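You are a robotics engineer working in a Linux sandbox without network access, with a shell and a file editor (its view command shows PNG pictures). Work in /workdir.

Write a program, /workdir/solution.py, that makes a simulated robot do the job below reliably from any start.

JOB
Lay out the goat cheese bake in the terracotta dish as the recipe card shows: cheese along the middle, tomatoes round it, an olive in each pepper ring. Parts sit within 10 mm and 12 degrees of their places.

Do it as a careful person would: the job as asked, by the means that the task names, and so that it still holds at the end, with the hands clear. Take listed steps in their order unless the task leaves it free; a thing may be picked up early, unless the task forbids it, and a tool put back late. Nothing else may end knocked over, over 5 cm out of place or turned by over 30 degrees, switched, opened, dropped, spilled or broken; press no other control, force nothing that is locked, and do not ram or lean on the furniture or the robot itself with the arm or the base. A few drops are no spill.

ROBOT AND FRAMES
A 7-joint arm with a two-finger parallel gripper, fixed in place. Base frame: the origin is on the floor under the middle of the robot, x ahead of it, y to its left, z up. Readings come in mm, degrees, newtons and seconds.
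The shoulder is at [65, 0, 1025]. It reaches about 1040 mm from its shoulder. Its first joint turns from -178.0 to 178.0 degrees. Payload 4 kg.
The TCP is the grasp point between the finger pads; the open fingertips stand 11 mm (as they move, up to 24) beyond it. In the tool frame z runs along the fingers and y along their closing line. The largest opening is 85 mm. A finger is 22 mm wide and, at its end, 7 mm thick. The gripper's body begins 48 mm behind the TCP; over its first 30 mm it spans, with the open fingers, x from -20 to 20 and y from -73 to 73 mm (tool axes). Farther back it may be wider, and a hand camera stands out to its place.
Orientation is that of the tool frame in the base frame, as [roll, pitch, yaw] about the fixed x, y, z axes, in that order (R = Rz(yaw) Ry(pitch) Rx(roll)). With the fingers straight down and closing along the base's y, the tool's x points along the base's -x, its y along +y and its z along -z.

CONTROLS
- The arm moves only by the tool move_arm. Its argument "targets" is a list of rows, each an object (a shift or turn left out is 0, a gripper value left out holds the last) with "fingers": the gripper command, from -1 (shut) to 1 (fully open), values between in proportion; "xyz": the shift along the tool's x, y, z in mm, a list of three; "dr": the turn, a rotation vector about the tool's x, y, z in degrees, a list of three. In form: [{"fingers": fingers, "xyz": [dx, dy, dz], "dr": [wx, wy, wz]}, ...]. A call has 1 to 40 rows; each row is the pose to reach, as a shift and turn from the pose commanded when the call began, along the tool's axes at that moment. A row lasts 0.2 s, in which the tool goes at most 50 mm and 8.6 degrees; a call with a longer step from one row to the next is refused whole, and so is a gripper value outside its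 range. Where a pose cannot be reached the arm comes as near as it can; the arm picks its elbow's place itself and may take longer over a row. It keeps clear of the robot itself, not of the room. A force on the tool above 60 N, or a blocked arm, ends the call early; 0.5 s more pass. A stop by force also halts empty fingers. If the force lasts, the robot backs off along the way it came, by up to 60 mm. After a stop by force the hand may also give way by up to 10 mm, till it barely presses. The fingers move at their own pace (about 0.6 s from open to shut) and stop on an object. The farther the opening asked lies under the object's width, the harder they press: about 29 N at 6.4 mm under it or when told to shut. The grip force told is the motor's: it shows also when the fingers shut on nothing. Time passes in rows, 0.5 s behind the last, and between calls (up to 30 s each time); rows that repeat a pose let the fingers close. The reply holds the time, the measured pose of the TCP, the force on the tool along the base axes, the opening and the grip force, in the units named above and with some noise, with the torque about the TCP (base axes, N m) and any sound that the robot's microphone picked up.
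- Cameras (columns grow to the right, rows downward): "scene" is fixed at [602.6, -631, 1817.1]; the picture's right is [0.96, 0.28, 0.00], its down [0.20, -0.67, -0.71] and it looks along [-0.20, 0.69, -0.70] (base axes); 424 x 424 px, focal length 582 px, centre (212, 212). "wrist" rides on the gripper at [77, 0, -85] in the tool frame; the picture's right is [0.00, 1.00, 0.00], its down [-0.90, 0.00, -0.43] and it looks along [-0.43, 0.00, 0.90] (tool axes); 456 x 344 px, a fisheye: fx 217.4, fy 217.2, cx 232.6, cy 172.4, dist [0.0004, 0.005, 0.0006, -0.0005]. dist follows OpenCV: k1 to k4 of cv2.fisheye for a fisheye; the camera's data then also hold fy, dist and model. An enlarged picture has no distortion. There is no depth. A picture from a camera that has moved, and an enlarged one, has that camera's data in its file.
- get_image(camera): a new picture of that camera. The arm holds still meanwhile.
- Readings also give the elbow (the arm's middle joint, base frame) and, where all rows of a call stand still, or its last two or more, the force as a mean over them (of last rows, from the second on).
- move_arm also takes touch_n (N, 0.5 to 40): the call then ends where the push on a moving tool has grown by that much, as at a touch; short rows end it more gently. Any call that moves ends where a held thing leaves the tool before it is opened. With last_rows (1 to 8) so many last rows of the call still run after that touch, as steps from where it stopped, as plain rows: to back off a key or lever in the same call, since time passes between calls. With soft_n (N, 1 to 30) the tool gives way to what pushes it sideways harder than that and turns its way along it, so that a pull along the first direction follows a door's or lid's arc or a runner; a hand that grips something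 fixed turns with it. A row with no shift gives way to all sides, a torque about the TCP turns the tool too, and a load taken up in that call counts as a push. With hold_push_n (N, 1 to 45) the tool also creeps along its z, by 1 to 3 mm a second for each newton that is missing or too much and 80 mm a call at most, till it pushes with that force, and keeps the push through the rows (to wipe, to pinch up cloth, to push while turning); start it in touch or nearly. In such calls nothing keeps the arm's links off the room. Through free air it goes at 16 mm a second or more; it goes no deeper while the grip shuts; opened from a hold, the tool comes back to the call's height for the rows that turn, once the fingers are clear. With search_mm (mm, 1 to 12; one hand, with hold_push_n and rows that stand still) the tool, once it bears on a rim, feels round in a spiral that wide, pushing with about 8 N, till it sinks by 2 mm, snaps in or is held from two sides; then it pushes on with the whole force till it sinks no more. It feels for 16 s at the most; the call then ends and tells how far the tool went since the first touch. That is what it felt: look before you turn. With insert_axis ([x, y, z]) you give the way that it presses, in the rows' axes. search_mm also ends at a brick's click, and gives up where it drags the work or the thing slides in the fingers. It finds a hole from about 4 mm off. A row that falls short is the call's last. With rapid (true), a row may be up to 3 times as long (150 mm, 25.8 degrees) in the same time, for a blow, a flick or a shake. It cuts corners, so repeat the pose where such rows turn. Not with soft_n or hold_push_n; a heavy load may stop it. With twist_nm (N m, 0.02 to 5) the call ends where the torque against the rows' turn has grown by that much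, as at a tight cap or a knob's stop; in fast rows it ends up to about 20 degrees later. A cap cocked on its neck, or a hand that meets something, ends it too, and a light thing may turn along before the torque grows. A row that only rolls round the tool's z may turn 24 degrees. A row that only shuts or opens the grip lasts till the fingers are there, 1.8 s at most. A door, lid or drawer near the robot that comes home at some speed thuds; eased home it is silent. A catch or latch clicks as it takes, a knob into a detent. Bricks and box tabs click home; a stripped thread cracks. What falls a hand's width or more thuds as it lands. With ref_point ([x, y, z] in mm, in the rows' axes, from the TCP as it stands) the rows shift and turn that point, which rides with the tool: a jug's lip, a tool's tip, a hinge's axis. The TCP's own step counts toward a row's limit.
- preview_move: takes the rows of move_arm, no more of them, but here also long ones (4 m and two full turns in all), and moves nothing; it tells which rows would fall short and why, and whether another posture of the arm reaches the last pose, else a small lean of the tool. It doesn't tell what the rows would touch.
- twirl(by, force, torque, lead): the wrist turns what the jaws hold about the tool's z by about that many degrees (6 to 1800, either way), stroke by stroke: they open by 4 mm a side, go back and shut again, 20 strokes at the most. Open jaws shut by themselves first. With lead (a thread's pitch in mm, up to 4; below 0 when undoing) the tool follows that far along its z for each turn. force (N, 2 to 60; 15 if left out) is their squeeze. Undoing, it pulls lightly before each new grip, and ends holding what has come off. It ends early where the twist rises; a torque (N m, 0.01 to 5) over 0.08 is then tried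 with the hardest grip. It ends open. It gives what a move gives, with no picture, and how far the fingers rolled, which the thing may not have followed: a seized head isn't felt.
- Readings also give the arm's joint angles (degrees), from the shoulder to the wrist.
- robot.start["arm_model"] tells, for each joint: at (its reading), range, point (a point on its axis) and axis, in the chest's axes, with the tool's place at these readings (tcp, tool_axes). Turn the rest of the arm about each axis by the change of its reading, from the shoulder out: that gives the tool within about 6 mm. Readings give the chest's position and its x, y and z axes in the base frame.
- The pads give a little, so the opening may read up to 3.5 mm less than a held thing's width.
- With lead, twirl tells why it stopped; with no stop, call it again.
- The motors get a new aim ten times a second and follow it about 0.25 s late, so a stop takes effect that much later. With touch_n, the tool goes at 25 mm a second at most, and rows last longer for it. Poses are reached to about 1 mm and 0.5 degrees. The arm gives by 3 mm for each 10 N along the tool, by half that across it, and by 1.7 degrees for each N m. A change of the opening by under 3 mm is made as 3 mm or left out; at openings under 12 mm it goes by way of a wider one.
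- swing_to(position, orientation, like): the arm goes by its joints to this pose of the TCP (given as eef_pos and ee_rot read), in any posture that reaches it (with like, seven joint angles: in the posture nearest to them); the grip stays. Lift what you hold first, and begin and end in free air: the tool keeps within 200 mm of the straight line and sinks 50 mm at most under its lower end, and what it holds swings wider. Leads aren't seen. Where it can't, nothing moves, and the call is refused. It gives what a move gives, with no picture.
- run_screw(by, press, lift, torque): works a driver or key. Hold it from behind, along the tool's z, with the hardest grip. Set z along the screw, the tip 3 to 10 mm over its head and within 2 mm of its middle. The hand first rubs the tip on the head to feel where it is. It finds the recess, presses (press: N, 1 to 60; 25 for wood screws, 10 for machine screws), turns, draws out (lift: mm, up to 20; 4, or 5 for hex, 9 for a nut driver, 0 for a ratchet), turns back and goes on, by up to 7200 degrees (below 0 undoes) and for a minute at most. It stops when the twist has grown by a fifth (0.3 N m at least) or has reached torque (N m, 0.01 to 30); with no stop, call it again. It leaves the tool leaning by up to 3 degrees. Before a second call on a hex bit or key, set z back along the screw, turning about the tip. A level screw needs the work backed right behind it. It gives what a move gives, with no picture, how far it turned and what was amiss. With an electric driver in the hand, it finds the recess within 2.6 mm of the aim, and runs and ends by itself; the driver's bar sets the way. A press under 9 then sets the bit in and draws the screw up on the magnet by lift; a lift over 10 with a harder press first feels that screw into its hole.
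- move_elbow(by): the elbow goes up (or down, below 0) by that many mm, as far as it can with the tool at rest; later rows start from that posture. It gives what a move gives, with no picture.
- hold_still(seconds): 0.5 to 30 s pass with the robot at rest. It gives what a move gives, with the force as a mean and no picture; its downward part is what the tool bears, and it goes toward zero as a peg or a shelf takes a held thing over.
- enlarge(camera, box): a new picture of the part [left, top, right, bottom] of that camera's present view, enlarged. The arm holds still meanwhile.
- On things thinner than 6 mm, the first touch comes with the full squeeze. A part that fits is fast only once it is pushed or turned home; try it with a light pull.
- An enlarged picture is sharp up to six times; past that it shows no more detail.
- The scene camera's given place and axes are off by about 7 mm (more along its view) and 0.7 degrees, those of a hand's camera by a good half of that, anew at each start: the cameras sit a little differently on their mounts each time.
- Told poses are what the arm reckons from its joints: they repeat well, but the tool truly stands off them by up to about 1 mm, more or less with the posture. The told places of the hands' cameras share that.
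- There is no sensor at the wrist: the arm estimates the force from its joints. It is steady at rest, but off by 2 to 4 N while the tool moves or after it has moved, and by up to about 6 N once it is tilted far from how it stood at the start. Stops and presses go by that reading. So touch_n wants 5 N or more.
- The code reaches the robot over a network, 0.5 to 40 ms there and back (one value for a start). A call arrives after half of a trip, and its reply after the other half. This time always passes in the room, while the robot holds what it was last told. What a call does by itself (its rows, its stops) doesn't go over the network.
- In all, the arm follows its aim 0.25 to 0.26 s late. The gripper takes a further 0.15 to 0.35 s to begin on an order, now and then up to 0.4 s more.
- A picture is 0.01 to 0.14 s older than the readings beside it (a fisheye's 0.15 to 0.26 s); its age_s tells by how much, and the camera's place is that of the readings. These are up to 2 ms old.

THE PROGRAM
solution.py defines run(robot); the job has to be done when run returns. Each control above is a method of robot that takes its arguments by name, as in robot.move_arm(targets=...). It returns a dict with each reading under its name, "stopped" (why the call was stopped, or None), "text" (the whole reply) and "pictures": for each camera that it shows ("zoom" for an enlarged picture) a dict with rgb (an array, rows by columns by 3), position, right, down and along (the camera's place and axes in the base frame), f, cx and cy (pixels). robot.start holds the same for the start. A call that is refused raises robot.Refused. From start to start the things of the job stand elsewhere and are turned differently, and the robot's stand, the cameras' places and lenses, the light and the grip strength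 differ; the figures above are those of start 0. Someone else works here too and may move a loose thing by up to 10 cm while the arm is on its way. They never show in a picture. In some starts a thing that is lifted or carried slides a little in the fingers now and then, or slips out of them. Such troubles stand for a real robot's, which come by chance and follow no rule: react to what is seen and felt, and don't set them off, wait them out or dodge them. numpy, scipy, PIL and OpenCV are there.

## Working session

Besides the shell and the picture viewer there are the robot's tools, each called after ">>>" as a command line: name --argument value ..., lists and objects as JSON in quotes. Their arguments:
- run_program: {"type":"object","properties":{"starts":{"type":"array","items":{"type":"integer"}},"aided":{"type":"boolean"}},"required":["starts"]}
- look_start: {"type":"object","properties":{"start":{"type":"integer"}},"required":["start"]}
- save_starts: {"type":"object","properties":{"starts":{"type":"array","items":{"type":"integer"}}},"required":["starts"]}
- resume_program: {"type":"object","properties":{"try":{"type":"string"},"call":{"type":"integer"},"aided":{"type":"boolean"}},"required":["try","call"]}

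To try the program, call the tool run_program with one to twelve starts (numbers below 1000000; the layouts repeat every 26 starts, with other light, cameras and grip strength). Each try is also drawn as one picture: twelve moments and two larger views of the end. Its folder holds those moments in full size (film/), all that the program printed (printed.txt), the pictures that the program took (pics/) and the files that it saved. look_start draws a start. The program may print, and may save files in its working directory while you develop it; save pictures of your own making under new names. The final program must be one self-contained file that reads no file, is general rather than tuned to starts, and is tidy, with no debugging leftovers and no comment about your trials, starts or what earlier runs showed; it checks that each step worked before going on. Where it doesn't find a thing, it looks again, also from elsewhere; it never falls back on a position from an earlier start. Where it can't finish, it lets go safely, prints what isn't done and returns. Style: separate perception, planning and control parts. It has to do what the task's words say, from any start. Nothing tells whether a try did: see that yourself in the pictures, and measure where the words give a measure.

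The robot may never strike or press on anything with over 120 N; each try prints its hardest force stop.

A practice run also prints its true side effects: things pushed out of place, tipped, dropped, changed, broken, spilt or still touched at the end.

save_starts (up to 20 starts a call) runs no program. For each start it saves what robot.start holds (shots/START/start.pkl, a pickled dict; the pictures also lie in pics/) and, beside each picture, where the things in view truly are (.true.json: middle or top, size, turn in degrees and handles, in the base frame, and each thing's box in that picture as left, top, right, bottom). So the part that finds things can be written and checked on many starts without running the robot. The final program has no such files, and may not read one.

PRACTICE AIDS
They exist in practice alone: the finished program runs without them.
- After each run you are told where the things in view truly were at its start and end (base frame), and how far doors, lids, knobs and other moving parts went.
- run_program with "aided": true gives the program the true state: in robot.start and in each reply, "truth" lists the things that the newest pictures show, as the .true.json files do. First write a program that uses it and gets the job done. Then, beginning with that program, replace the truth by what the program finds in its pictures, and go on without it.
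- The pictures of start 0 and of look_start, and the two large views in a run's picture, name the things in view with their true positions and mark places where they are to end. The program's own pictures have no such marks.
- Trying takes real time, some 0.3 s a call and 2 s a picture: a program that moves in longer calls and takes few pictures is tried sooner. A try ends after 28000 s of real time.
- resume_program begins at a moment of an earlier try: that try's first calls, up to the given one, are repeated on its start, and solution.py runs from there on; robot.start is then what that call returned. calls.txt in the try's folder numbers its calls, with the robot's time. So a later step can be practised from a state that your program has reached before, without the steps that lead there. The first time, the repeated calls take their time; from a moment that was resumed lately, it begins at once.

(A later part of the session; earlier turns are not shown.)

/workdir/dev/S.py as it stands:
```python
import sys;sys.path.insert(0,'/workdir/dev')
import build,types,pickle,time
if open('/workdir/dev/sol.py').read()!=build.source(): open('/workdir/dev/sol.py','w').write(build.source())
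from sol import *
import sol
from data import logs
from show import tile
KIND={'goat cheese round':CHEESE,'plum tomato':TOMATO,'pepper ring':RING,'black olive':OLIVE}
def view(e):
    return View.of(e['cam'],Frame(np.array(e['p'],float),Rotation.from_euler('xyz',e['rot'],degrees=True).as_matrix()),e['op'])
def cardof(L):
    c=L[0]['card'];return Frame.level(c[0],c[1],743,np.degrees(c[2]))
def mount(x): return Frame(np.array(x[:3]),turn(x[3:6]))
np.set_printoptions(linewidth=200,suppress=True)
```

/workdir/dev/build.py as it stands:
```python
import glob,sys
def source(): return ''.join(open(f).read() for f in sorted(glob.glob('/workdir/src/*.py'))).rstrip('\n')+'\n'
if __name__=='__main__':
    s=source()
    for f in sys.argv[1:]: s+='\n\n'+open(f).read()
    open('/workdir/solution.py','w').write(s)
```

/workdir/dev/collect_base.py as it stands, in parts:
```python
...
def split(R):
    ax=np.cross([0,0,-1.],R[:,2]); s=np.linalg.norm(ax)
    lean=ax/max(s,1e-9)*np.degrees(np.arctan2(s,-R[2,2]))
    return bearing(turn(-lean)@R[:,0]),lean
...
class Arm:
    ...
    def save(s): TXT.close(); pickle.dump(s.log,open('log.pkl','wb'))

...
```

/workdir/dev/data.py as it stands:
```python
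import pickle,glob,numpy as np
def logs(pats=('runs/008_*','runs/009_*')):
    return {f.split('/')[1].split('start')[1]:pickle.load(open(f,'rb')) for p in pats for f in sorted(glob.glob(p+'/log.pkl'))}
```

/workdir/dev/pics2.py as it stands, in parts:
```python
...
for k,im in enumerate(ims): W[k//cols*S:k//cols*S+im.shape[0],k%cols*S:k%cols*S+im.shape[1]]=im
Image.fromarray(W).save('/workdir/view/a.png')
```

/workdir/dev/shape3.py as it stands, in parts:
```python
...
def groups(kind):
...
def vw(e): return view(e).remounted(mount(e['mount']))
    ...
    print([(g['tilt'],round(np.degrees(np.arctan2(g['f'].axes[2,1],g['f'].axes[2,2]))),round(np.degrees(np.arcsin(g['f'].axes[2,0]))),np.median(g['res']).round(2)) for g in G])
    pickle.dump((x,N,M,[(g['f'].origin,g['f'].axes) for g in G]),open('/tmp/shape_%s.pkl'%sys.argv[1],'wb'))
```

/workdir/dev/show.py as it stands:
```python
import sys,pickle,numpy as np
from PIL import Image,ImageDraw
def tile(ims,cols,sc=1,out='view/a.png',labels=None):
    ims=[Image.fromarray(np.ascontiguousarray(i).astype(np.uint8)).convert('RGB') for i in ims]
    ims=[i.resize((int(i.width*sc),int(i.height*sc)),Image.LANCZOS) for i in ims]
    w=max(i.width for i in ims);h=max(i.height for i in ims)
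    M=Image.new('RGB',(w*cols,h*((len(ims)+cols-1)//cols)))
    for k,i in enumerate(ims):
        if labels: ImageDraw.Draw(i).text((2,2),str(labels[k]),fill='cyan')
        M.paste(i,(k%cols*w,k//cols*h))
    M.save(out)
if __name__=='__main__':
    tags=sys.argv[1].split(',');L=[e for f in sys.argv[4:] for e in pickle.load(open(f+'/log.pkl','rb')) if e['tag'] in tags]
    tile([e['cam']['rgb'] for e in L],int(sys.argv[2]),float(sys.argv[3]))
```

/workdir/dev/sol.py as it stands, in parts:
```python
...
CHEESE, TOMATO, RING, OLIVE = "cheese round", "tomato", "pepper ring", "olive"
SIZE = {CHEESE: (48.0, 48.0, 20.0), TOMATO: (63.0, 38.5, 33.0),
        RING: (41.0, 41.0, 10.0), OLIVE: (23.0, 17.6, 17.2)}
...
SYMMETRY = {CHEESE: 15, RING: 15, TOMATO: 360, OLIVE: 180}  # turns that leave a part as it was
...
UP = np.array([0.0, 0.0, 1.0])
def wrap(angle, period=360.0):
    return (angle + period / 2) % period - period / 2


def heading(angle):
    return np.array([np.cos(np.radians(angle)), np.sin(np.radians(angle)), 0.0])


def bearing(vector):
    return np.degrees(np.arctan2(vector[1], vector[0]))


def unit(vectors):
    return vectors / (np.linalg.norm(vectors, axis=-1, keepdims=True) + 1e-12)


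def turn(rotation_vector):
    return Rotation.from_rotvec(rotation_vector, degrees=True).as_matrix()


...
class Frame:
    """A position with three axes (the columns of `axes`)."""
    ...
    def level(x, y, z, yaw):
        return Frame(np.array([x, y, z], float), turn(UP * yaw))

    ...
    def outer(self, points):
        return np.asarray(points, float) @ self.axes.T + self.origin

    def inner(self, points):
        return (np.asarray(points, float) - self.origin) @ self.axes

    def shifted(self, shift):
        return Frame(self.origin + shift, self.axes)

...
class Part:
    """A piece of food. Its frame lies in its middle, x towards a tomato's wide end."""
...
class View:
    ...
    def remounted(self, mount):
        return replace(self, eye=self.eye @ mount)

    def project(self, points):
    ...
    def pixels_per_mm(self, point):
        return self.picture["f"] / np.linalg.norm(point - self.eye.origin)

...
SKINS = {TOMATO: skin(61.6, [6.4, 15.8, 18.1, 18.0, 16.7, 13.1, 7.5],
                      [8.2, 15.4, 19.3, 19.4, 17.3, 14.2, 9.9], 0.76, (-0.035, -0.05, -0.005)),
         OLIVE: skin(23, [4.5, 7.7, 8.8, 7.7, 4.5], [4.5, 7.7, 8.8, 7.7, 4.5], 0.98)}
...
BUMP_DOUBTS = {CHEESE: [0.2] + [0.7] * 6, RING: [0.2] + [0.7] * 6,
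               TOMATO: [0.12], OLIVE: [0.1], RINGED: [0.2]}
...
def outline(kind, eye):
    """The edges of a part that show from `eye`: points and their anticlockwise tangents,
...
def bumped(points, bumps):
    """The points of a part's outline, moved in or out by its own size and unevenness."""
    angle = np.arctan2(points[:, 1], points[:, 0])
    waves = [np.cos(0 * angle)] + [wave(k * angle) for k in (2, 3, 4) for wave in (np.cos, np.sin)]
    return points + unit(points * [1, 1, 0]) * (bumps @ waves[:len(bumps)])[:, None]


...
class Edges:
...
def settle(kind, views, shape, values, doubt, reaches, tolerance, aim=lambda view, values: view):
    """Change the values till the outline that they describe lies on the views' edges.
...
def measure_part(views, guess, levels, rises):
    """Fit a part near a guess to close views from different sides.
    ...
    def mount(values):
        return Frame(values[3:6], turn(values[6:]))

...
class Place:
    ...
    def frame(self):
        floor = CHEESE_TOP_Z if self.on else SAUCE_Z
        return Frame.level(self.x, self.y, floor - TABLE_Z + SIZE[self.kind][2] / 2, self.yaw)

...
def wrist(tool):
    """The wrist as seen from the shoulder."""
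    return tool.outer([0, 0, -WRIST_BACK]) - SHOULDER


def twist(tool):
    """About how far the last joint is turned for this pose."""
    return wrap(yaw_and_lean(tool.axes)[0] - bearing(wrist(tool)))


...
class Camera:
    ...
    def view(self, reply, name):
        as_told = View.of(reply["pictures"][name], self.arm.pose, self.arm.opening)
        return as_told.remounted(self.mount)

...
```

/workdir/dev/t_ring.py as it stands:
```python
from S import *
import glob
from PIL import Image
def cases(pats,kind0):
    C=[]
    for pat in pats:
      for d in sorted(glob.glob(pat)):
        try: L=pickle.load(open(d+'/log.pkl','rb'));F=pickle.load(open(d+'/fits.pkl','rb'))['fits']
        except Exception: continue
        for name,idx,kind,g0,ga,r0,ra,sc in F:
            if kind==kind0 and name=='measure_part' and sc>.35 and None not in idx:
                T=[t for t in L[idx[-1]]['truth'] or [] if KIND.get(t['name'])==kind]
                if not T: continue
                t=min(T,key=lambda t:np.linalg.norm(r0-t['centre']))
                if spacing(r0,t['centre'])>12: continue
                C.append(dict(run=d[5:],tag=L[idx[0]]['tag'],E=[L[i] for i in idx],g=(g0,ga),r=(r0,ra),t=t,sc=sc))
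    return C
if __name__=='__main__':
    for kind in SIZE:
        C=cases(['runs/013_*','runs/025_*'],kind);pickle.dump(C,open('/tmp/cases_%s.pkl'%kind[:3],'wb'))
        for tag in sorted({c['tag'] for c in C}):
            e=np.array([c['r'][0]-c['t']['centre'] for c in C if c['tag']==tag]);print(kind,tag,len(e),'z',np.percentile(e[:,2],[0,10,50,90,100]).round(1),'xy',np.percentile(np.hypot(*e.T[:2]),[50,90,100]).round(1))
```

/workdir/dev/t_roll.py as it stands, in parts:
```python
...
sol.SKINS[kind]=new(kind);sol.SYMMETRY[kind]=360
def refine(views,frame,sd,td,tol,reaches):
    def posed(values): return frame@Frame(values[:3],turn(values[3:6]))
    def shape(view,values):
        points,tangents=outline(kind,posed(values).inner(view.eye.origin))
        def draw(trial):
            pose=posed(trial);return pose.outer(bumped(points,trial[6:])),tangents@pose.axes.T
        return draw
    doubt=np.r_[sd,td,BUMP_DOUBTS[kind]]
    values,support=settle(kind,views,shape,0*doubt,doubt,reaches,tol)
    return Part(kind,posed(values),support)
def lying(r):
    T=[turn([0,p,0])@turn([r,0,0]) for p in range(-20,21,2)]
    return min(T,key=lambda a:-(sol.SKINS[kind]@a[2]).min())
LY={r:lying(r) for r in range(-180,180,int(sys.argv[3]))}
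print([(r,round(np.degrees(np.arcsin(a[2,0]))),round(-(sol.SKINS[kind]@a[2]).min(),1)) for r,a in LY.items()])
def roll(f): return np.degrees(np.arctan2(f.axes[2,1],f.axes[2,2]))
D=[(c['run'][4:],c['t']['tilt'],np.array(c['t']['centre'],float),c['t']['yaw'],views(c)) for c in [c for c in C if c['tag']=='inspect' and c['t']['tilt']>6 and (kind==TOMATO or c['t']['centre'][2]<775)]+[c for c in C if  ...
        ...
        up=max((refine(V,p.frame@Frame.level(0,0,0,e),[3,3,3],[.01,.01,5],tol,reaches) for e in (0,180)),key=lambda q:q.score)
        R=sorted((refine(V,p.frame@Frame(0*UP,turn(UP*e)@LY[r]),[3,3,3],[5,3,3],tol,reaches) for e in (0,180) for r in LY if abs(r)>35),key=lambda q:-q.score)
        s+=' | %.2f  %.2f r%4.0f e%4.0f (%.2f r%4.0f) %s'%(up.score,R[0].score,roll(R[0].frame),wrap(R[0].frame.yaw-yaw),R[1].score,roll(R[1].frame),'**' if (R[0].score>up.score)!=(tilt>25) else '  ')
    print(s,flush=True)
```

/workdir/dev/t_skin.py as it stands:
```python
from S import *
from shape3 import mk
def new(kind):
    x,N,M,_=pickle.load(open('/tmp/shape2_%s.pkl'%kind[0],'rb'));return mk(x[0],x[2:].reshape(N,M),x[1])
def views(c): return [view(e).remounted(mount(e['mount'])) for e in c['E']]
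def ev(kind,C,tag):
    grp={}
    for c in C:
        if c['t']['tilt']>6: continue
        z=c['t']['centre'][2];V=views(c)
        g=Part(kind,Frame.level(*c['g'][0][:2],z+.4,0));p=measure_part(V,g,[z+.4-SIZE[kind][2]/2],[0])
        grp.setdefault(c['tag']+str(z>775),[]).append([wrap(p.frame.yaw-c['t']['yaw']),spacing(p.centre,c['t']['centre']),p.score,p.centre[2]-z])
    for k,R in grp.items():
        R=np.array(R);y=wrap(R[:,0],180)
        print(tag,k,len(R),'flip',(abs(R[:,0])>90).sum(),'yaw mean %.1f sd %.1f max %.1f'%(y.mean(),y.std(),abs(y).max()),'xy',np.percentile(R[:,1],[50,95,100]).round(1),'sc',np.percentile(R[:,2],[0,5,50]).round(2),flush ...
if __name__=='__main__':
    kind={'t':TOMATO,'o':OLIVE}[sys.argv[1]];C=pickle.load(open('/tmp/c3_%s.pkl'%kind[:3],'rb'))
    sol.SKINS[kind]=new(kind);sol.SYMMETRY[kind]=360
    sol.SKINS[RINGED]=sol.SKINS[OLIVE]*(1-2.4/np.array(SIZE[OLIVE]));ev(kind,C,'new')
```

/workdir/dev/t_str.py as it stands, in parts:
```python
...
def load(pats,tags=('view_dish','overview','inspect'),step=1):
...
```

```bash
cd /workdir; python3 - <<'E'
s=open('dev/t_roll.py').read()
i=s.index('def lying');j=s.index('def roll(f)')
s=s[:i]+"LY={(r,p):turn([0,p,0])@turn([r,0,0]) for r in range(-180,180,int(sys.argv[3])) for p in eval(sys.argv[4]) if abs(r)>35}\n"+s[j:]
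s=s.replace("for r in LY if abs(r)>35)","for r in LY)").replace("[5,3,3],tol","[10,6,3],tol")
s=s.replace("r%4.0f e%4.0f (","r%4.0f p%3.0f e%4.0f (").replace("roll(R[0].frame),wrap","roll(R[0].frame),np.degrees(np.arcsin(R[0].frame.axes[2,0])),wrap")
s=s.replace("[::4]]","[::7]]")
open('dev/t_roll.py','w').write(s)
E
cp /tmp/shape_o.pkl /tmp/shape2_o.pkl; python3 -c "
import pickle,numpy as np
x,N,M,F=pickle.load(open('/tmp/shape2_t.pkl','rb'))
print([(round(np.degrees(np.arctan2(a[2,1],a[2,2]))),round(np.degrees(np.arcsin(a[2,0])))) for o,a in F if a[2,2]<.9])"
export OMP_NUM_THREADS=1 OPENBLAS_NUM_THREADS=1; (time python3 dev/t_roll.py t "(.3,)" 30 "(-10,0,10)") > /tmp/a.txt 2>&1 & (time python3 dev/t_roll.py o "(.15,)" 30 "(-12,0,12)") > /tmp/b.txt 2>&1; wait; cat /tmp/a.txt /tmp/b.txt | sed 's/np.float64//g'
```

```text
[(-153, 1), (162, -4), (65, 6), (64, 6), (-163, -2), (-150, 2), (-153, 3), (-112, 2), (-48, 10)]
start44    158  up 0.56 | 0.37  0.55 r 176 p -3 e   4 (0.52 r 176)   
start50    123  up 0.55 | 0.50  0.62 r 117 p  0 e   2 (0.62 r 116)   
start50    123  up 0.64 | 0.57  0.59 r-121 p -1 e   2 (0.57 r-120)   
start50    123  up 0.49 | 0.36  0.49 r-117 p -0 e   1 (0.47 r 165)   
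start8     166  up 0.50 | 0.42  0.50 r 157 p -1 e   1 (0.48 r 156)   
start22    117  up 0.56 | 0.50  0.60 r 147 p 12 e   1 (0.58 r 149)   
start44      0  up 0.80 | 0.74  0.59 r-144 p -1 e   2 (0.58 r-142)   
start48      0  up 0.77 | 0.70  0.55 r-138 p  4 e   1 (0.51 r-145)   
start53      0  up 0.83 | 0.78  0.57 r-140 p  7 e   1 (0.56 r-156)   
start56      0  up 0.84 | 0.79  0.57 r-138 p  6 e   2 (0.57 r-142)   
start19      0  up 0.83 | 0.78  0.59 r 152 p -3 e   1 (0.58 r-137)   
start23      0  up 0.82 | 0.77  0.59 r-152 p -5 e   3 (0.56 r-151)   
start21      0  up 0.82 | 0.75  0.62 r-143 p  7 e   1 (0.60 r-148)   
start22      0  up 0.74 | 0.68  0.57 r-146 p  4 e   2 (0.57 r-147)   
start41      0  up 0.83 | 0.78  0.56 r-150 p -2 e   1 (0.55 r-141)   
start44      0  up 0.82 | 0.76  0.61 r-138 p 10 e   2 (0.59 r-148)   
start48      0  up 0.77 | 0.70  0.59 r-136 p 11 e   1 (0.52 r-143)   
start3       0  up 0.83 | 0.78  0.56 r-147 p -4 e   2 (0.56 r-149)   
mstart3    155  up 0.59 | 0.50  0.68 r-148 p  0 e   0 (0.68 r-147)   
mstart3    158  up 0.60 | 0.51  0.58 r 166 p  8 e   2 (0.58 r 153)   
mstart3     64  up 0.51 | 0.44  0.51 r -60 p-10 e 180 (0.46 r -65)   
mstart11    64  up 0.37 | 0.31  0.37 r  66 p 11 e   8 (0.37 r 142)   
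mstart11   158  up 0.64 | 0.52  0.62 r 170 p -3 e   2 (0.62 r 171)   
mstart11   155  up 0.60 | 0.54  0.65 r-148 p -0 e   0 (0.65 r-148)   
mstart11   155  up 0.52 | 0.45  0.63 r-149 p  2 e   0 (0.62 r-145)   
mstart11   110  up 0.47 | 0.41  0.54 r 114 p  6 e   1 (0.54 r-108)   
mstart11    45  up 0.49 | 0.42  0.57 r -56 p  6 e  -6 (0.52 r -55)   

real	1m1.974s
user	1m0.828s
sys	0m0.588s
start52     19  up 0.77 | 0.55  0.60 r-158 p  0 e   6 (0.60 r-180) **
start52    125  up 0.82 | 0.63  0.81 r-145 p 16 e   1 (0.80 r-126)   
start54    104  up 0.75 | 0.56  0.67 r -55 p 18 e-180 (0.67 r 163)   
start54    104  up 0.63 | 0.46  0.48 r-176 p  2 e-171 (0.48 r-178)   
start12    143  up 0.62 | 0.48  0.65 r-145 p -8 e  -2 (0.61 r -79)   
start12    143  up 0.84 | 0.66  0.72 r 151 p-16 e  -2 (0.71 r -53)   
start17     70  up 0.65 | 0.39  0.47 r 176 p-20 e   6 (0.46 r 172)   
start22    167  up 0.66 | 0.51  0.62 r 179 p 16 e  -1 (0.61 r 178)   
start22    167  up 0.64 | 0.46  0.58 r-175 p 22 e   1 (0.57 r-122)   
start22    167  up 0.76 | 0.39  0.63 r -73 p-12 e-180 (0.61 r  65)   
start22    167  up 0.68 | 0.50  0.60 r 177 p 16 e  -1 (0.60 r-160)   
start22    167  up 0.66 | 0.45  0.67 r -62 p-19 e-179 (0.65 r -78)   
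start22    167  up 0.86 | 0.69  0.82 r 179 p 13 e   1 (0.82 r-170)   
start19     82  up 0.58 | 0.41  0.43 r  59 p  1 e 179 (0.42 r-169)   
start19     84  up 0.54 | 0.23  0.25 r -54 p 10 e-115 (0.25 r  68)   
start19     83  up 0.48 | 0.32  0.34 r  92 p-13 e -21 (0.34 r  58)   
start41     75  up 0.72 | 0.63  0.70 r  50 p-16 e-179 (0.69 r  85)   
start41     54  up 0.76 | 0.59  0.65 r 158 p 15 e  -0 (0.64 r 138)   
start46    125  up 0.80 | 0.60  0.68 r-114 p 16 e  -2 (0.64 r 161)   
start46    125  up 0.74 | 0.59  0.67 r-119 p  6 e  -1 (0.67 r-137)   
start44      0  up 0.84 | 0.61  0.64 r  41 p  7 e  -2 (0.63 r -46) **
start48      0  up 0.88 | 0.82  0.79 r -36 p -0 e   1 (0.79 r -35)   
start53      0  up 0.90 | 0.83  0.81 r -46 p  0 e   1 (0.80 r -44)   
start56      0  up 0.88 | 0.79  0.77 r -49 p -5 e   2 (0.77 r -52)   
start19      0  up 0.88 | 0.79  0.77 r -51 p -4 e   1 (0.77 r -60)   
start23      0  up 0.89 | 0.81  0.79 r -41 p  0 e   1 (0.78 r -41)   
start21      0  up 0.86 | 0.63  0.65 r-125 p -0 e   1 (0.65 r-132) **
start35      0  up 0.88 | 0.81  0.80 r -35 p  2 e  -1 (0.78 r  32)   
start41      0  up 0.86 | 0.75  0.71 r 124 p  2 e-179 (0.69 r  42)   
start45      0  up 0.84 | 0.65  0.65 r 157 p -3 e 178 (0.65 r 149) **
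start48      0  up 0.86 | 0.73  0.74 r -33 p -1 e   1 (0.70 r 133) **
mstart17    82  up 0.72 | 0.52  0.65 r-140 p -8 e-178 (0.65 r 115)   
mstart17   141  up 0.75 | 0.60  0.71 r-125 p-12 e  -0 (0.69 r-150)   
mstart17   150  up 0.77 | 0.58  0.71 r 140 p -7 e  -1 (0.69 r 115)   
mstart17    70  up 0.75 | 0.63  0.73 r-144 p -9 e   1 (0.72 r-120)   
mstart3     54  up 0.71 | 0.49  0.54 r -82 p 12 e  -1 (0.54 r 151)   
mstart3    108  up 0.76 | 0.57  0.70 r 119 p  8 e  -1 (0.69 r 107)   
mstart3    150  up 0.77 | 0.57  0.75 r 151 p -6 e  -0 (0.74 r 156)   
mstart3    167  up 0.79 | 0.65  0.74 r-158 p  8 e   0 (0.74 r-170)   
mstart3    125  up 0.78 | 0.63  0.74 r-139 p 10 e   2 (0.74 r-126)   
mstart3     82  up 0.76 | 0.59  0.67 r  53 p  5 e   1 (0.65 r  70)   

real	1m7.752s
user	1m6.335s
sys	0m0.558s
```

```bash
cd /workdir; cat > dev/v_ol.py <<'E'
from S import *
from shape3 import groups,vw
from PIL import Image
kind={'t':TOMATO,'o':OLIVE}[sys.argv[1]];G=groups(kind);x,N,M,F=pickle.load(open('/tmp/shape_%s.pkl'%sys.argv[1],'rb'))
rows=[]
for g,(o,a) in zip(G,F):
    row=[]
    for e in (g['E'][0],g['E'][1],g['E'][-1]):
        v=vw(e);px=v.project(o);r=int(v.pixels_per_mm(o)*SIZE[kind][0]*.65)
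        im=cv2.getRectSubPix(v.picture['rgb'],(2*r,2*r),tuple(map(float,px)));im=(255*(cv2.resize(im,(150,150),interpolation=cv2.INTER_AREA)/255.)**.55).astype(np.uint8);row.append(im)
    row=np.hstack(row);cv2.putText(row,'%d'%np.degrees(np.arctan2(a[2,1],a[2,2])),(2,14),0,.5,(255,0,0),2);rows.append(row)
rows+=[0*rows[0]]*(-len(rows)%3)
Image.fromarray(np.vstack([np.hstack(rows[i:i+3]) for i in range(0,len(rows),3)])).save('view/a.png')
E
python3 dev/v_ol.py o
```

```text
(no output)
```

View /workdir/view/a.png

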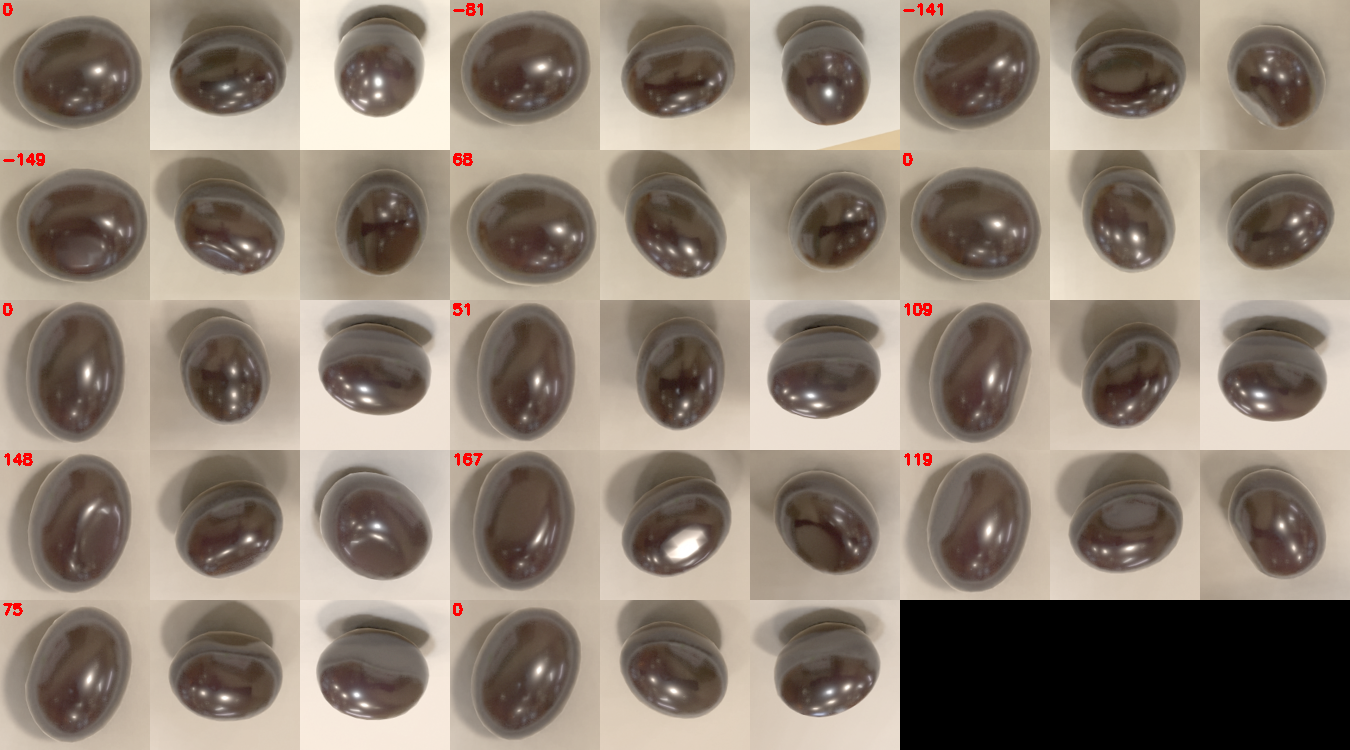

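```bash
cd /workdir; cat > dev/t_roll2.py <<'E'
from t_skin import *
from shape3 import groups,vw
kind={'t':TOMATO,'o':OLIVE}[sys.argv[1]]
sol.SKINS[kind]=new(kind);sol.SYMMETRY[kind]=360
src=open('/workdir/dev/t_roll.py').read();exec(src[src.index('def refine'):src.index('LY=')])
def roll(f): return np.degrees(np.arctan2(f.axes[2,1],f.axes[2,2]))
def pitch(f): return np.degrees(np.arcsin(f.axes[2,0]))
F=pickle.load(open('/tmp/shape2_%s.pkl'%kind[0],'rb'))[3];tol=float(sys.argv[2])
reaches=(2,1.5,1,1) if kind==TOMATO else (1.2,1,.7)
for g,(o,a) in zip(groups(kind),F):
    VV=[vw(e) for e in g['E']];el=[round(np.degrees(np.arccos(unit(v.eye.origin-g['c'])[2]))) for v in VV]
    s='%4.0f %3.0f %-28s'%(roll(Frame(o,a)),pitch(Frame(o,a)),el[:7])
    for V in ([v for v,e in zip(VV,el) if e<45],VV[:6]):
        p=measure_part(V[:2],Part(kind,Frame.level(*g['c'],0)),[g['c'][2]-SIZE[kind][2]/2],np.arange(-6,7,3))
        up=max((refine(V,p.frame@Frame.level(0,0,0,e),[3,3,3],[.01,.01,5],tol,reaches) for e in (0,180)),key=lambda q:q.score)
        R=sorted((refine(V,p.frame@Frame(0*UP,turn(UP*e)@turn([r,0,0])),[3,3,3],[10,10,10],tol,(reaches[0],)+reaches) for e in (0,180) for r in range(-180,180,30) if abs(r)>20),key=lambda q:-q.score)
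        other=next(q for q in R if abs(wrap(roll(q.frame)-roll(R[0].frame)))>30 or abs(wrap(q.frame.yaw-R[0].frame.yaw))>90)
        s+=' | %d: %.2f  %.2f r%4.0f p%3.0f e%4.0f (%.2f r%4.0f e%4.0f)'%(len(V),up.score,R[0].score,roll(R[0].frame),pitch(R[0].frame),wrap(R[0].frame.yaw-g['yaw']),other.score,roll(other.frame),wrap(other.frame.yaw-g['yaw']))
    print(s,flush=True)
E
export OMP_NUM_THREADS=1 OPENBLAS_NUM_THREADS=1; (time python3 dev/t_roll2.py t .3) > /tmp/a.txt 2>&1 & (time python3 dev/t_roll2.py o .15) > /tmp/b.txt 2>&1; wait; cat /tmp/a.txt /tmp/b.txt | sed 's/np.float64//g'
```

```text
  -0   0 [1, 35, 35, 34, 62, 62, 63]  | 4: 0.54  0.52 r  14 p  1 e  -1 (0.48 r -18 e  -1) | 6: 0.44  0.43 r  20 p  0 e  -1 (0.40 r -16 e  -1)
   0  -0 [1, 35, 35, 35, 62, 62, 62]  | 4: 0.51  0.48 r  14 p -1 e   1 (0.48 r -19 e  -2) | 6: 0.55  0.50 r -18 p -2 e  -2 (0.49 r  99 e   1)
  -0  -0 [1, 35, 35, 35, 62]          | 4: 0.53  0.53 r  13 p  1 e   0 (0.49 r-171 e   0) | 5: 0.55  0.54 r  -2 p -0 e  -0 (0.48 r 180 e   1)
-153   1 [1, 35, 35, 36, 62, 62, 62]  | 4: 0.41  0.56 r-149 p -0 e  -1 (0.47 r -32 e  -1) | 6: 0.36  0.56 r-155 p -0 e  -1 (0.42 r 165 e  -0)
 162  -4 [1, 35, 34, 35, 62, 62, 63]  | 4: 0.46  0.55 r 157 p  1 e   3 (0.49 r -28 e   3) | 6: 0.42  0.52 r 154 p -3 e   4 (0.48 r -30 e   3)
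  65   6 [1, 35, 35, 36, 62, 62, 61]  | 4: 0.37  0.45 r-118 p  4 e   1 (0.43 r  62 e   3) | 6: 0.32  0.45 r  65 p  5 e   3 (0.42 r -88 e   3)
  -0   0 [1, 34, 36, 62]              | 3: 0.59  0.58 r  15 p -1 e  -0 (0.47 r-178 e   1) | 4: 0.56  0.55 r  13 p -2 e   0 (0.50 r-178 e   2)
   0  -0 [1, 34, 35, 35, 62, 62]      | 4: 0.64  0.62 r  14 p -1 e   0 (0.52 r  99 e   1) | 6: 0.64  0.62 r  -2 p  0 e   1 (0.49 r  97 e   1)
   0  -0 [1, 34, 34, 34, 61, 62, 61]  | 4: 0.53  0.54 r  15 p -1 e  -0 (0.45 r 145 e   4) | 6: 0.54  0.52 r -17 p -1 e  -1 (0.50 r  19 e  -1)
  64   6 [1, 35, 35, 35, 61, 61]      | 4: 0.25  0.35 r  94 p -2 e   8 (0.30 r -35 e-168) | 6: 0.25  0.35 r 112 p -0 e  10 (0.30 r -35 e-169)
-163  -2 [0, 34, 35, 35, 62, 61]      | 4: 0.45  0.56 r 170 p -3 e   2 (0.50 r  28 e   2) | 6: 0.40  0.54 r 169 p -3 e   3 (0.42 r -60 e   1)
-150   2 [1, 34, 35, 35, 62, 61]      | 4: 0.39  0.46 r-151 p -0 e  -0 (0.42 r  23 e   2) | 6: 0.40  0.48 r-152 p  1 e   0 (0.41 r 155 e   1)
-153   3 [1, 35, 35, 35, 61, 62]      | 4: 0.43  0.51 r-150 p  2 e  -1 (0.43 r 151 e   1) | 6: 0.40  0.49 r-152 p  3 e  -1 (0.40 r -19 e  -2)
-112   2 [1, 35, 35, 35, 62, 61]      | 4: 0.39  0.47 r 118 p  3 e   1 (0.45 r-147 e  -2) | 6: 0.37  0.50 r-113 p  3 e  -1 (0.46 r  75 e  -1)
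 -48  10 [1, 35, 35, 34, 61, 62]      | 4: 0.31  0.47 r -52 p  5 e  -5 (0.40 r -85 e  -7) | 6: 0.30  0.42 r -52 p  4 e  -5 (0.34 r -88 e -10)

real	1m18.112s
user	1m17.426s
sys	0m0.184s
   0   0 [2, 35, 35, 34, 61, 61]      | 4: 0.45  0.46 r -18 p  3 e  -1 (0.45 r 121 e-178) | 6: 0.43  0.44 r  12 p  1 e  -0 (0.42 r 171 e 180)
 -81  13 [2, 35, 34, 35, 61, 61, 61]  | 4: 0.34  0.41 r -72 p 15 e   2 (0.40 r-140 e-178) | 6: 0.35  0.43 r-139 p-13 e-178 (0.42 r -49 e   1)
-141 -12 [3, 35, 35, 35]              | 4: 0.40  0.44 r-129 p-10 e   0 (0.44 r -57 e-179) | 4: 0.40  0.44 r-129 p-10 e   0 (0.44 r -57 e-179)
-149  -2 [3, 35, 33, 35]              | 4: 0.39  0.45 r 148 p -6 e  -1 (0.43 r 116 e   1) | 4: 0.39  0.45 r 148 p -6 e  -1 (0.43 r 116 e   1)
  69 -10 [2, 34, 34, 35]              | 4: 0.44  0.46 r  37 p -3 e   1 (0.46 r -60 e 180) | 4: 0.44  0.46 r  37 p -3 e   1 (0.46 r -60 e 180)
   0   0 [3, 34, 35]                  | 3: 0.45  0.45 r -21 p -0 e  -2 (0.45 r  18 e   1) | 3: 0.45  0.45 r -21 p -0 e  -2 (0.45 r  18 e   1)
  -0  -0 [1, 35, 35, 61, 62]          | 3: 0.48  0.52 r -15 p -7 e  -0 (0.51 r  53 e-180) | 5: 0.55  0.56 r  84 p  1 e 179 (0.55 r 129 e 178)
  51  14 [1, 35, 35, 62, 62]          | 3: 0.44  0.55 r  84 p-14 e-180 (0.53 r 123 e-180) | 5: 0.42  0.57 r 139 p-13 e 180 (0.57 r  91 e 179)
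 109   6 [1, 35, 35, 62, 62]          | 3: 0.47  0.55 r 118 p  7 e  -0 (0.52 r-121 e  -1) | 5: 0.51  0.57 r 109 p  6 e  -0 (0.56 r  87 e 180)
 149  -5 [1, 35, 35]                  | 3: 0.45  0.57 r 143 p -5 e  -1 (0.55 r -64 e 179) | 3: 0.45  0.57 r 143 p -5 e  -1 (0.55 r -64 e 179)
 168  12 [1, 35, 35, 35]              | 4: 0.42  0.47 r-119 p 11 e  -3 (0.46 r-157 e  -1) | 4: 0.42  0.47 r-119 p 11 e  -3 (0.46 r-157 e  -1)
 120  11 [1, 35, 35]                  | 3: 0.60  0.67 r -59 p -4 e-178 (0.65 r  56 e   2) | 3: 0.60  0.67 r -59 p -4 e-178 (0.65 r  56 e   2)
  76  11 [1, 35, 35, 62]              | 3: 0.58  0.61 r 119 p  6 e   1 (0.61 r  74 e   2) | 4: 0.54  0.60 r  48 p  5 e   2 (0.59 r -84 e   2)
  -0  -0 [1, 35, 35, 62, 62]          | 3: 0.68  0.68 r 113 p  0 e-179 (0.68 r -27 e   1) | 5: 0.63  0.64 r -18 p -1 e   0 (0.62 r  13 e   0)

real	0m55.470s
user	0m54.559s
sys	0m0.175s
```

```bash
cd /workdir; python3 - <<'E'
s=open('dev/t_roll2.py').read()
s=s.replace("src=open('/workdir/dev/t_roll.py').read();exec(src[src.index('def refine'):src.index('LY=')])","""def refine(views,frame,sd,td,tol,reaches):
    n=len(views)
    def posed(values): return frame@Frame(values[:3],turn(values[3:6]))
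    def shape(view,values):
        points,tangents=outline(kind,posed(values).inner(view.eye.origin));k=6+2*[v is view for v in views].index(True)
        def draw(trial):
            pose=posed(trial).shifted(view.eye.axes[:,:2]@trial[k:k+2]);return pose.outer(bumped(points,trial[6+2*n:])),tangents@pose.axes.T
        return draw
    doubt=np.r_[sd,td,[.7]*2*n,BUMP_DOUBTS[kind]]
    values,support=settle(kind,views,shape,0*doubt,doubt,reaches,tol)
    return Part(kind,posed(values),support)""")
s=s.replace("for V in ([v for v,e in zip(VV,el) if e<45],VV[:6]):","for V in (VV[:2],[v for v,e in zip(VV,el) if e<45]):")
open('dev/t_roll2.py','w').write(s)
E
export OMP_NUM_THREADS=1 OPENBLAS_NUM_THREADS=1; (time python3 dev/t_roll2.py t .3) > /tmp/a.txt 2>&1 & (time python3 dev/t_roll2.py o .12) > /tmp/b.txt 2>&1; wait; cat /tmp/a.txt /tmp/b.txt | sed 's/np.float64//g; s/\[.*\] *//'
```

```text
  -0   0 | 2: 0.67  0.69 r -21 p  2 e  -1 (0.64 r  20 e  -1) | 4: 0.58  0.59 r  20 p  1 e  -2 (0.54 r -15 e  -0)
   0  -0 | 2: 0.66  0.66 r   5 p -1 e  -0 (0.56 r 128 e 179) | 4: 0.62  0.66 r   8 p -0 e  -1 (0.51 r-168 e   1)
  -0  -0 | 2: 0.66  0.64 r   6 p  1 e  -0 (0.57 r-148 e   2) | 4: 0.62  0.60 r   7 p  0 e  -0 (0.51 r-172 e   2)
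-153   1 | 2: 0.52  0.69 r-149 p  1 e   0 (0.59 r 149 e   1) | 4: 0.47  0.57 r-148 p  0 e  -0 (0.50 r-179 e  -2)
 162  -4 | 2: 0.52  0.64 r 163 p -2 e   2 (0.57 r -21 e   3) | 4: 0.47  0.58 r 156 p -1 e   3 (0.49 r-162 e   2)
  65   6 | 2: 0.50  0.63 r  64 p  0 e   0 (0.50 r-121 e   1) | 4: 0.41  0.47 r  35 p  4 e   2 (0.46 r-119 e   2)
  -0   0 | 2: 0.68  0.68 r  13 p -2 e  -1 (0.59 r 133 e   0) | 3: 0.62  0.62 r  14 p -1 e  -1 (0.55 r -20 e  -0)
   0  -0 | 2: 0.69  0.69 r  17 p -3 e  -0 (0.61 r -20 e  -1) | 4: 0.65  0.63 r  14 p -1 e   0 (0.52 r  98 e  -0)
   0  -0 | 2: 0.62  0.62 r   7 p -1 e  -0 (0.57 r 128 e 179) | 4: 0.64  0.65 r  12 p  1 e  -0 (0.54 r 130 e   4)
  64   6 | 2: 0.32  0.44 r -42 p-10 e-172 (0.43 r 143 e   8) | 4: 0.28  0.45 r  86 p -1 e   7 (0.32 r -34 e-169)
-163  -2 | 2: 0.51  0.64 r 170 p -2 e   2 (0.57 r-150 e   2) | 4: 0.46  0.57 r 170 p -3 e   3 (0.53 r 119 e   4)
-150   2 | 2: 0.55  0.67 r-148 p  0 e   0 (0.58 r 150 e   2) | 4: 0.45  0.59 r-147 p -0 e  -0 (0.47 r  61 e  -1)
-153   3 | 2: 0.45  0.64 r-149 p  3 e   0 (0.51 r -24 e  -1) | 4: 0.45  0.57 r-150 p  2 e   0 (0.45 r 151 e   2)
-112   2 | 2: 0.42  0.56 r-112 p  6 e  -1 (0.56 r 116 e   1) | 4: 0.41  0.53 r-113 p  3 e  -1 (0.49 r 118 e   1)
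 -48  10 | 2: 0.44  0.54 r -53 p  2 e  -7 (0.47 r-158 e  -3) | 4: 0.34  0.42 r -56 p  2 e  -8 (0.40 r-159 e  -4)

real	1m9.899s
user	1m9.036s
sys	0m0.160s
   0   0 | 2: 0.73  0.72 r -18 p  1 e  -0 (0.71 r  14 e  -0) | 4: 0.70  0.69 r  13 p  1 e  -1 (0.64 r -38 e  -1)
 -81  13 | 2: 0.55  0.71 r-117 p-12 e-178 (0.70 r  68 e   1) | 4: 0.50  0.68 r -76 p 13 e   1 (0.68 r-138 e-179)
-141 -12 | 2: 0.55  0.70 r-145 p-12 e   0 (0.67 r 115 e  -0) | 4: 0.49  0.67 r-147 p-14 e   0 (0.61 r -39 e-179)
-149  -2 | 2: 0.57  0.71 r 136 p -7 e  -0 (0.66 r 170 e  -1) | 4: 0.39  0.59 r 176 p -7 e  -1 (0.56 r -70 e  -1)
  69 -10 | 2: 0.59  0.69 r-141 p -7 e   1 (0.67 r  78 e   1) | 4: 0.43  0.56 r-112 p  9 e-180 (0.55 r-150 e-179)
   0   0 | 2: 0.69  0.69 r -14 p -3 e   1 (0.63 r -55 e   1) | 3: 0.59  0.67 r  15 p -1 e   1 (0.63 r-177 e-179)
  -0  -0 | 2: 0.64  0.61 r 127 p  1 e 179 (0.60 r  82 e 179) | 3: 0.67  0.65 r 127 p  1 e 178 (0.64 r  85 e 179)
  51  14 | 2: 0.58  0.73 r  66 p 15 e   0 (0.72 r -55 e   0) | 3: 0.51  0.72 r  65 p 15 e   0 (0.71 r 117 e 180)
 109   6 | 2: 0.51  0.67 r 118 p  7 e  -0 (0.63 r-105 e  -0) | 3: 0.50  0.65 r 116 p  6 e  -0 (0.63 r-106 e-180)
 149  -5 | 2: 0.52  0.74 r 148 p -7 e  -0 (0.70 r -69 e-179) | 3: 0.53  0.73 r 153 p -6 e  -0 (0.70 r -70 e-180)
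 168  12 | 2: 0.62  0.70 r 179 p  7 e   0 (0.70 r  65 e  -0) | 4: 0.53  0.67 r-173 p 11 e  -0 (0.64 r 122 e  -0)
 120  11 | 2: 0.59  0.73 r-139 p  9 e   2 (0.72 r -77 e-178) | 3: 0.55  0.69 r 115 p 11 e   1 (0.69 r-138 e   1)
  76  11 | 2: 0.57  0.73 r-104 p 10 e   1 (0.70 r  78 e   2) | 3: 0.54  0.66 r 157 p-11 e 180 (0.65 r-123 e   1)
  -0  -0 | 2: 0.71  0.71 r -27 p -1 e   2 (0.68 r  17 e   2) | 3: 0.71  0.71 r -26 p  0 e   1 (0.69 r  22 e   1)

real	0m52.947s
user	0m52.538s
sys	0m0.155s
```

```bash
cd /workdir; cat > dev/t_j7.py <<'E'
from S import *
import re
def forearm(tool):
    w=wrist(tool);d=np.linalg.norm(w);line=w/d;up=unit(UP-line*line[2])
    c=np.clip((400**2+d*d-420**2)/(2*400*d),-1,1);return c*line-np.sqrt(1-c*c)*up
rows=[]
for r in sys.argv[1:]:
    L=pickle.load(open(f'runs/{r}/log.pkl','rb'));J={};last=None
    for l in open(f'runs/{r}/trace.txt'):
        m=re.search(r'j7 (\S+)',l)
        if m: last=[int(v) for v in m.group(1).split(',')]
        m=re.search(r'#(\d+) pic',l)
        if m: J[int(m.group(1))]=last
    seen=set()
    for e in L:
        if not J.get(e['n']) or tuple(e['p']) in seen: continue
        seen.add(tuple(e['p']))
        tool=Frame(np.array(e['p'],float),Rotation.from_euler('xyz',e['rot'],degrees=True).as_matrix());f=forearm(tool)@tool.axes
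        j6=np.degrees(np.arccos(f[2]));out=np.degrees(np.arcsin(tool.axes[:,2]@heading(bearing(wrist(tool)))))
        rows.append([tool.tilt,out,j6,J[e['n']][3],J[e['n']][2],twist(tool),bearing(f)])
R=np.array(rows);print(len(R))
for lo,hi in ((0,10),(10,20),(20,35),(35,45),(45,60)):
    m=(R[:,0]>=lo)&(R[:,0]<hi)
    if m.any(): print(lo,hi,m.sum(),'old',np.percentile(abs(wrap(R[m,3]-R[m,5])),[50,90,100]).round(),'new',np.percentile(abs(wrap(R[m,3]-R[m,6])),[50,90,100]).round())
print('tilt out j6 j7 j3 old new');print(R[(R[:,0]>20)&((abs(wrap(R[:,3]-R[:,6]))>35)|(abs(R[:,3])>150))].round().astype(int)[:45])
E
python3 dev/t_j7.py 060_start3 060_start11 052_start0 052_start17; python3 dev/t_j7.py 047_start44 047_start50 047_start51 047_start53 047_start54; python3 -c "
import pickle;s=pickle.load(open('/workdir/shots/0/start.pkl','rb'));print([j['range'] for j in s['arm_model']['joints']] if 'joints' in s['arm_model'] else s['arm_model'])"
```

```text
288
0 10 173 old [ 12. 168. 173.] new [ 11. 167. 170.]
10 20 41 old [  6. 170. 171.] new [  8. 159. 162.]
20 35 44 old [ 42. 168. 170.] new [ 18. 154. 165.]
35 45 28 old [ 53. 168. 176.] new [ 10. 166. 176.]
45 60 2 old [ 77. 134. 148.] new [ 83. 132. 144.]
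tilt out j6 j7 j3 old new
[[  35  -29   88 -175   69  -23  -17]
 [  20   -4   53  -92   36   77   61]
 [  35  -10   60 -112   50   55   29]
 [  30   -9   60  -97   44   71   50]
 [  35  -33   97 -168   47   -4   -5]
 [  35   -2   51  -98   55   67   32]
 [  34  -24   79 -175   76  -32  -21]
 [  20   -4   53  -91   35   79   62]
 [  35  -30   91 -146   30   23   19]
 [  35    8   40  -67   54   99   51]
 [  34  -31   94 -175   60  -14  -11]
 [  35  -21   75 -124   44   42   29]
 [  35  -13   64 -111   49   56   33]
 [  35  -17   69 -175   74  -41  -23]
 [  30   -7   56  -92   45   77   53]
 [  41  -40  101 -175   36   -7   -6]
 [  42   -4   55  -85   56   83   44]
 [  42  -41  103 -173   10    3    3]
 [  42  -12   64  -98   54   69   40]
 [  42  -40  100 -155   32   12   10]
 [  42   -2   53  -86   57   83   40]
 [  21   20   17  -37   18  113   96]
 [  35   34    8  -34  -24  122 -108]
 [  42  -15   67  -96   53   70   44]
 [  42   -5   57  -85   57   83   45]
 [  42  -40  102 -158   21   14   13]
 [  49   45   27 -123  -22 -118   21]
 [  25   24    8    9    2   -9  -34]
 [  25   24   11   14    7  -17  -57]
 [  25   22   14  -10   18  -26  -70]]
995
0 10 724 old [ 5. 13. 26.] new [ 5. 13. 30.]
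10 20 223 old [ 4. 12. 27.] new [ 3. 12. 28.]
20 35 48 old [ 2.  6. 68.] new [ 2. 16. 47.]
tilt out j6 j7 j3 old new
[[ 24  17  25 -33  34 -44 -80]]
{'at': [85.41, 12.33, -22.44, 91.73, 4.76, 76.84, 71.48], 'range': [[-175.0, 175.0], [-126.0, 126.0], [-175.0, 175.0], [2.0, 145.0], [-175.0, 175.0], [-117.0, 117.0], [-175.0, 175.0]], 'point': [[60.0, 0.0, -128.4], [65.4, -0.4, 0.0], [75.3, 43.8, 205.5], [72.8, 86.7, 411.6], [2.4, 277.4, 364.8], [-30.4, 375.2, 340.8], [-30.8, 375.2, 173.4]], 'axis': [[0.0, 0.0, 1.0], [-0.9968, 0.0799, 0.0], [-0.0171, -0.2129, -0.9769], [-0.9511, -0.2979, 0.0815], [0.3087, -0.9237, 0.2267], [-0.9485, -0.3168, 0.0007], [0.001, -0.0008, 1.0]], 'slides': [False, False, False, False, False, False, False], 'tcp': [-30.9, 375.3, 31.3], 'tool_axes': [[-1.0, 0.001, 0.001], [0.001, 1.0, 0.0008], [-0.001, 0.0008, -1.0]]}
```

View /workdir/start0/pics/000_scene.png

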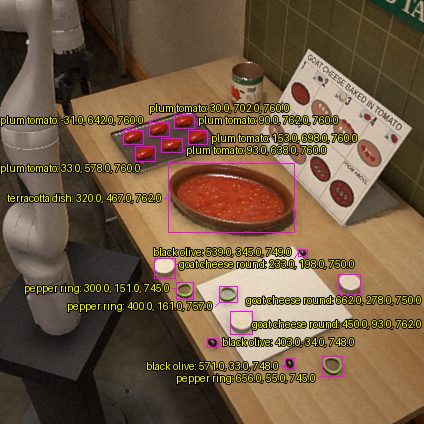

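```bash
cd /workdir; python3 - <<'E'
import json
T=json.load(open('shots/0/pics/000_scene.true.json'))
T=T if isinstance(T,list) else [v for v in T.values() if isinstance(v,list) and v and isinstance(v[0],dict)][0]
seen=set()
for t in T:
    if t['name'] not in seen: seen.add(t['name']);print({k:v for k,v in t.items() if k!='box'})
E
ls runs/047_start44/film | head -20; python3 dev/t_plan.py > /tmp/plan_old.txt; cat /tmp/plan_old.txt
```

```text
{'name': 'terracotta dish', 'centre': [320.0, 467.0, 762.0], 'size': [341.0, 218.0, 43.0], 'yaw': -2.0, 'tilt': 0, 'foot_top_z': [740.0, 783.0]}
{'name': 'plum tomato', 'centre': [-31.0, 642.0, 760.0], 'size': [63.0, 39.0, 33.0], 'yaw': 48.0, 'tilt': 0, 'foot_top_z': [744.0, 777.0]}
{'name': 'goat cheese round', 'centre': [662.0, 278.0, 750.0], 'size': [48.0, 48.0, 20.0], 'yaw': 77.0, 'tilt': 0, 'foot_top_z': [740.0, 760.0]}
{'name': 'pepper ring', 'centre': [656.0, 55.0, 745.0], 'size': [41.0, 41.0, 10.0], 'yaw': 20.0, 'tilt': 0, 'foot_top_z': [740.0, 750.0]}
{'name': 'black olive', 'centre': [571.0, 33.0, 748.0], 'size': [23.0, 18.0, 17.0], 'yaw': -62.0, 'tilt': 125, 'foot_top_z': [734.0, 763.0]}
00_0s.png
01_26s.png
02_77s.png
03_102s.png
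04_146s.png
05_186s.png
06_262s.png
07_328s.png
08_462s.png
09_571s.png
10_748s.png
11_776s.pngTraceback (most recent call last):
  File "/workdir/dev/t_plan.py", line 15, in <module>
    if q.cost>16: o+='>%.0f'%plan_detour(p,c.free_spots(p),G,ar).cost
                                           ~~~~~~~~~~~~^^^
  File "/workdir/dev/sol.py", line 1593, in free_spots
    if (other.kind == TOMATO) == (part.kind == TOMATO)]
        ^^^^^^^^^^
AttributeError: 'numpy.ndarray' object has no attribute 'kind'
```

```bash
cd /workdir; python3 - <<'E'
import json
for s in range(26):
    T=json.load(open('shots/%d/pics/000_scene.true.json'%s))
    T=T if isinstance(T,list) else [v for v in T.values() if isinstance(v,list) and v and isinstance(v[0],dict)][0]
    print(s,len(T),[(t['name'][-6:],t['tilt'],t['centre']) for t in T if t['tilt']>3])
E
grep -H 'END worst' runs/04[2-7]*/trace.txt runs/034*/trace.txt | grep 'r[0-9][0-9]\+\b' | grep -o '^runs/[^/]*\|[a-z][0-9]*/[0-9]*r[0-9]*' | tr '\n' ' '
```

```text
0 16 [(' olive', 125, [571.0, 33.0, 748.0]), (' olive', 19, [539.0, 345.0, 749.0])]
1 16 []
2 16 [(' olive', 104, [432.0, 320.0, 748.0])]
3 16 [('r ring', 21, [584.0, 292.0, 752.0]), (' round', 19, [615.0, -45.0, 757.0])]
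4 16 [(' round', 24, [744.0, 75.0, 758.0])]
5 16 [(' round', 17, [531.0, -82.0, 756.0])]
6 16 []
7 16 [(' round', 16, [652.0, 321.0, 756.0]), (' olive', 53, [670.0, 153.0, 749.0])]
8 16 []
9 16 [(' round', 17, [599.0, -139.0, 756.0]), (' round', 18, [818.0, 78.0, 757.0]), ('r ring', 24, [753.0, -39.0, 753.0])]
10 16 []
11 16 [(' round', 18, [639.0, 328.0, 757.0])]
12 16 []
13 16 []
14 16 [('r ring', 19, [294.0, -155.0, 751.0])]
15 16 [(' olive', 75, [795.0, 2.0, 749.0])]
16 16 []
17 16 [(' round', 18, [518.0, -55.0, 756.0])]
18 16 [('r ring', 27, [741.0, 93.0, 754.0])]
19 16 [(' round', 21, [670.0, -88.0, 757.0]), ('r ring', 34, [588.0, 188.0, 755.0])]
20 16 [('r ring', 24, [515.0, 170.0, 753.0]), (' olive', 125, [666.0, 76.0, 748.0])]
21 16 []
22 16 []
23 16 [(' round', 18, [371.0, 91.0, 756.0])]
24 16 [('r ring', 27, [517.0, 101.0, 754.0])]
25 16 [('r ring', 31, [532.0, -51.0, 755.0])]
runs/042_start17 o0/4r70 runs/043_start22 o4/1r149 runs/044_start19 o5/1r68 runs/045_start41 o3/4r54 runs/045_start44 c15/87r87 runs/045_start46 o3/5r125 runs/046_start3 c3/180r180 runs/046_start44 c209/90r90 c182/90r90 c172/90r90 p409/27r27 runs/047_start44 c1/180r180 t3/3r158 runs/047_start52 o1/2r125 runs/047_start54 o1/2r104 runs/047_start8 t4/1r166 runs/034_start12 c0/180r180 o2/6r143 runs/034_start22 t6/2r117 
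```

```bash
cd /workdir; cat > dev/v_ch.py <<'E'
from t_ring import *
rows=[]
for r in ('047_start44','046_start3','034_start12'):
    C=[c for c in cases(['runs/'+r],CHEESE) if c['tag']=='inspect'];row=[]
    for c in [c for c in C if c['t']['tilt']>170][:2]+[c for c in C if c['t']['tilt']<5][:3]:
        e=c['E'][0];v=view(e).remounted(mount(e['mount']));o=np.array(c['t']['centre'])+10*UP;px=v.project(o);R=int(v.pixels_per_mm(o)*32)
        im=cv2.resize(cv2.getRectSubPix(v.picture['rgb'],(2*R,2*R),tuple(map(float,px))),(260,260),interpolation=cv2.INTER_AREA);cv2.putText(im,'%d'%c['t']['tilt'],(2,14),0,.5,(255,0,0),2);row.append(im)
    rows.append(np.hstack(row+[0*row[0]]*(5-len(row))))
Image.fromarray(np.vstack(rows)).save('view/a.png')
E
python3 dev/v_ch.py
```

```text
(no output)
```

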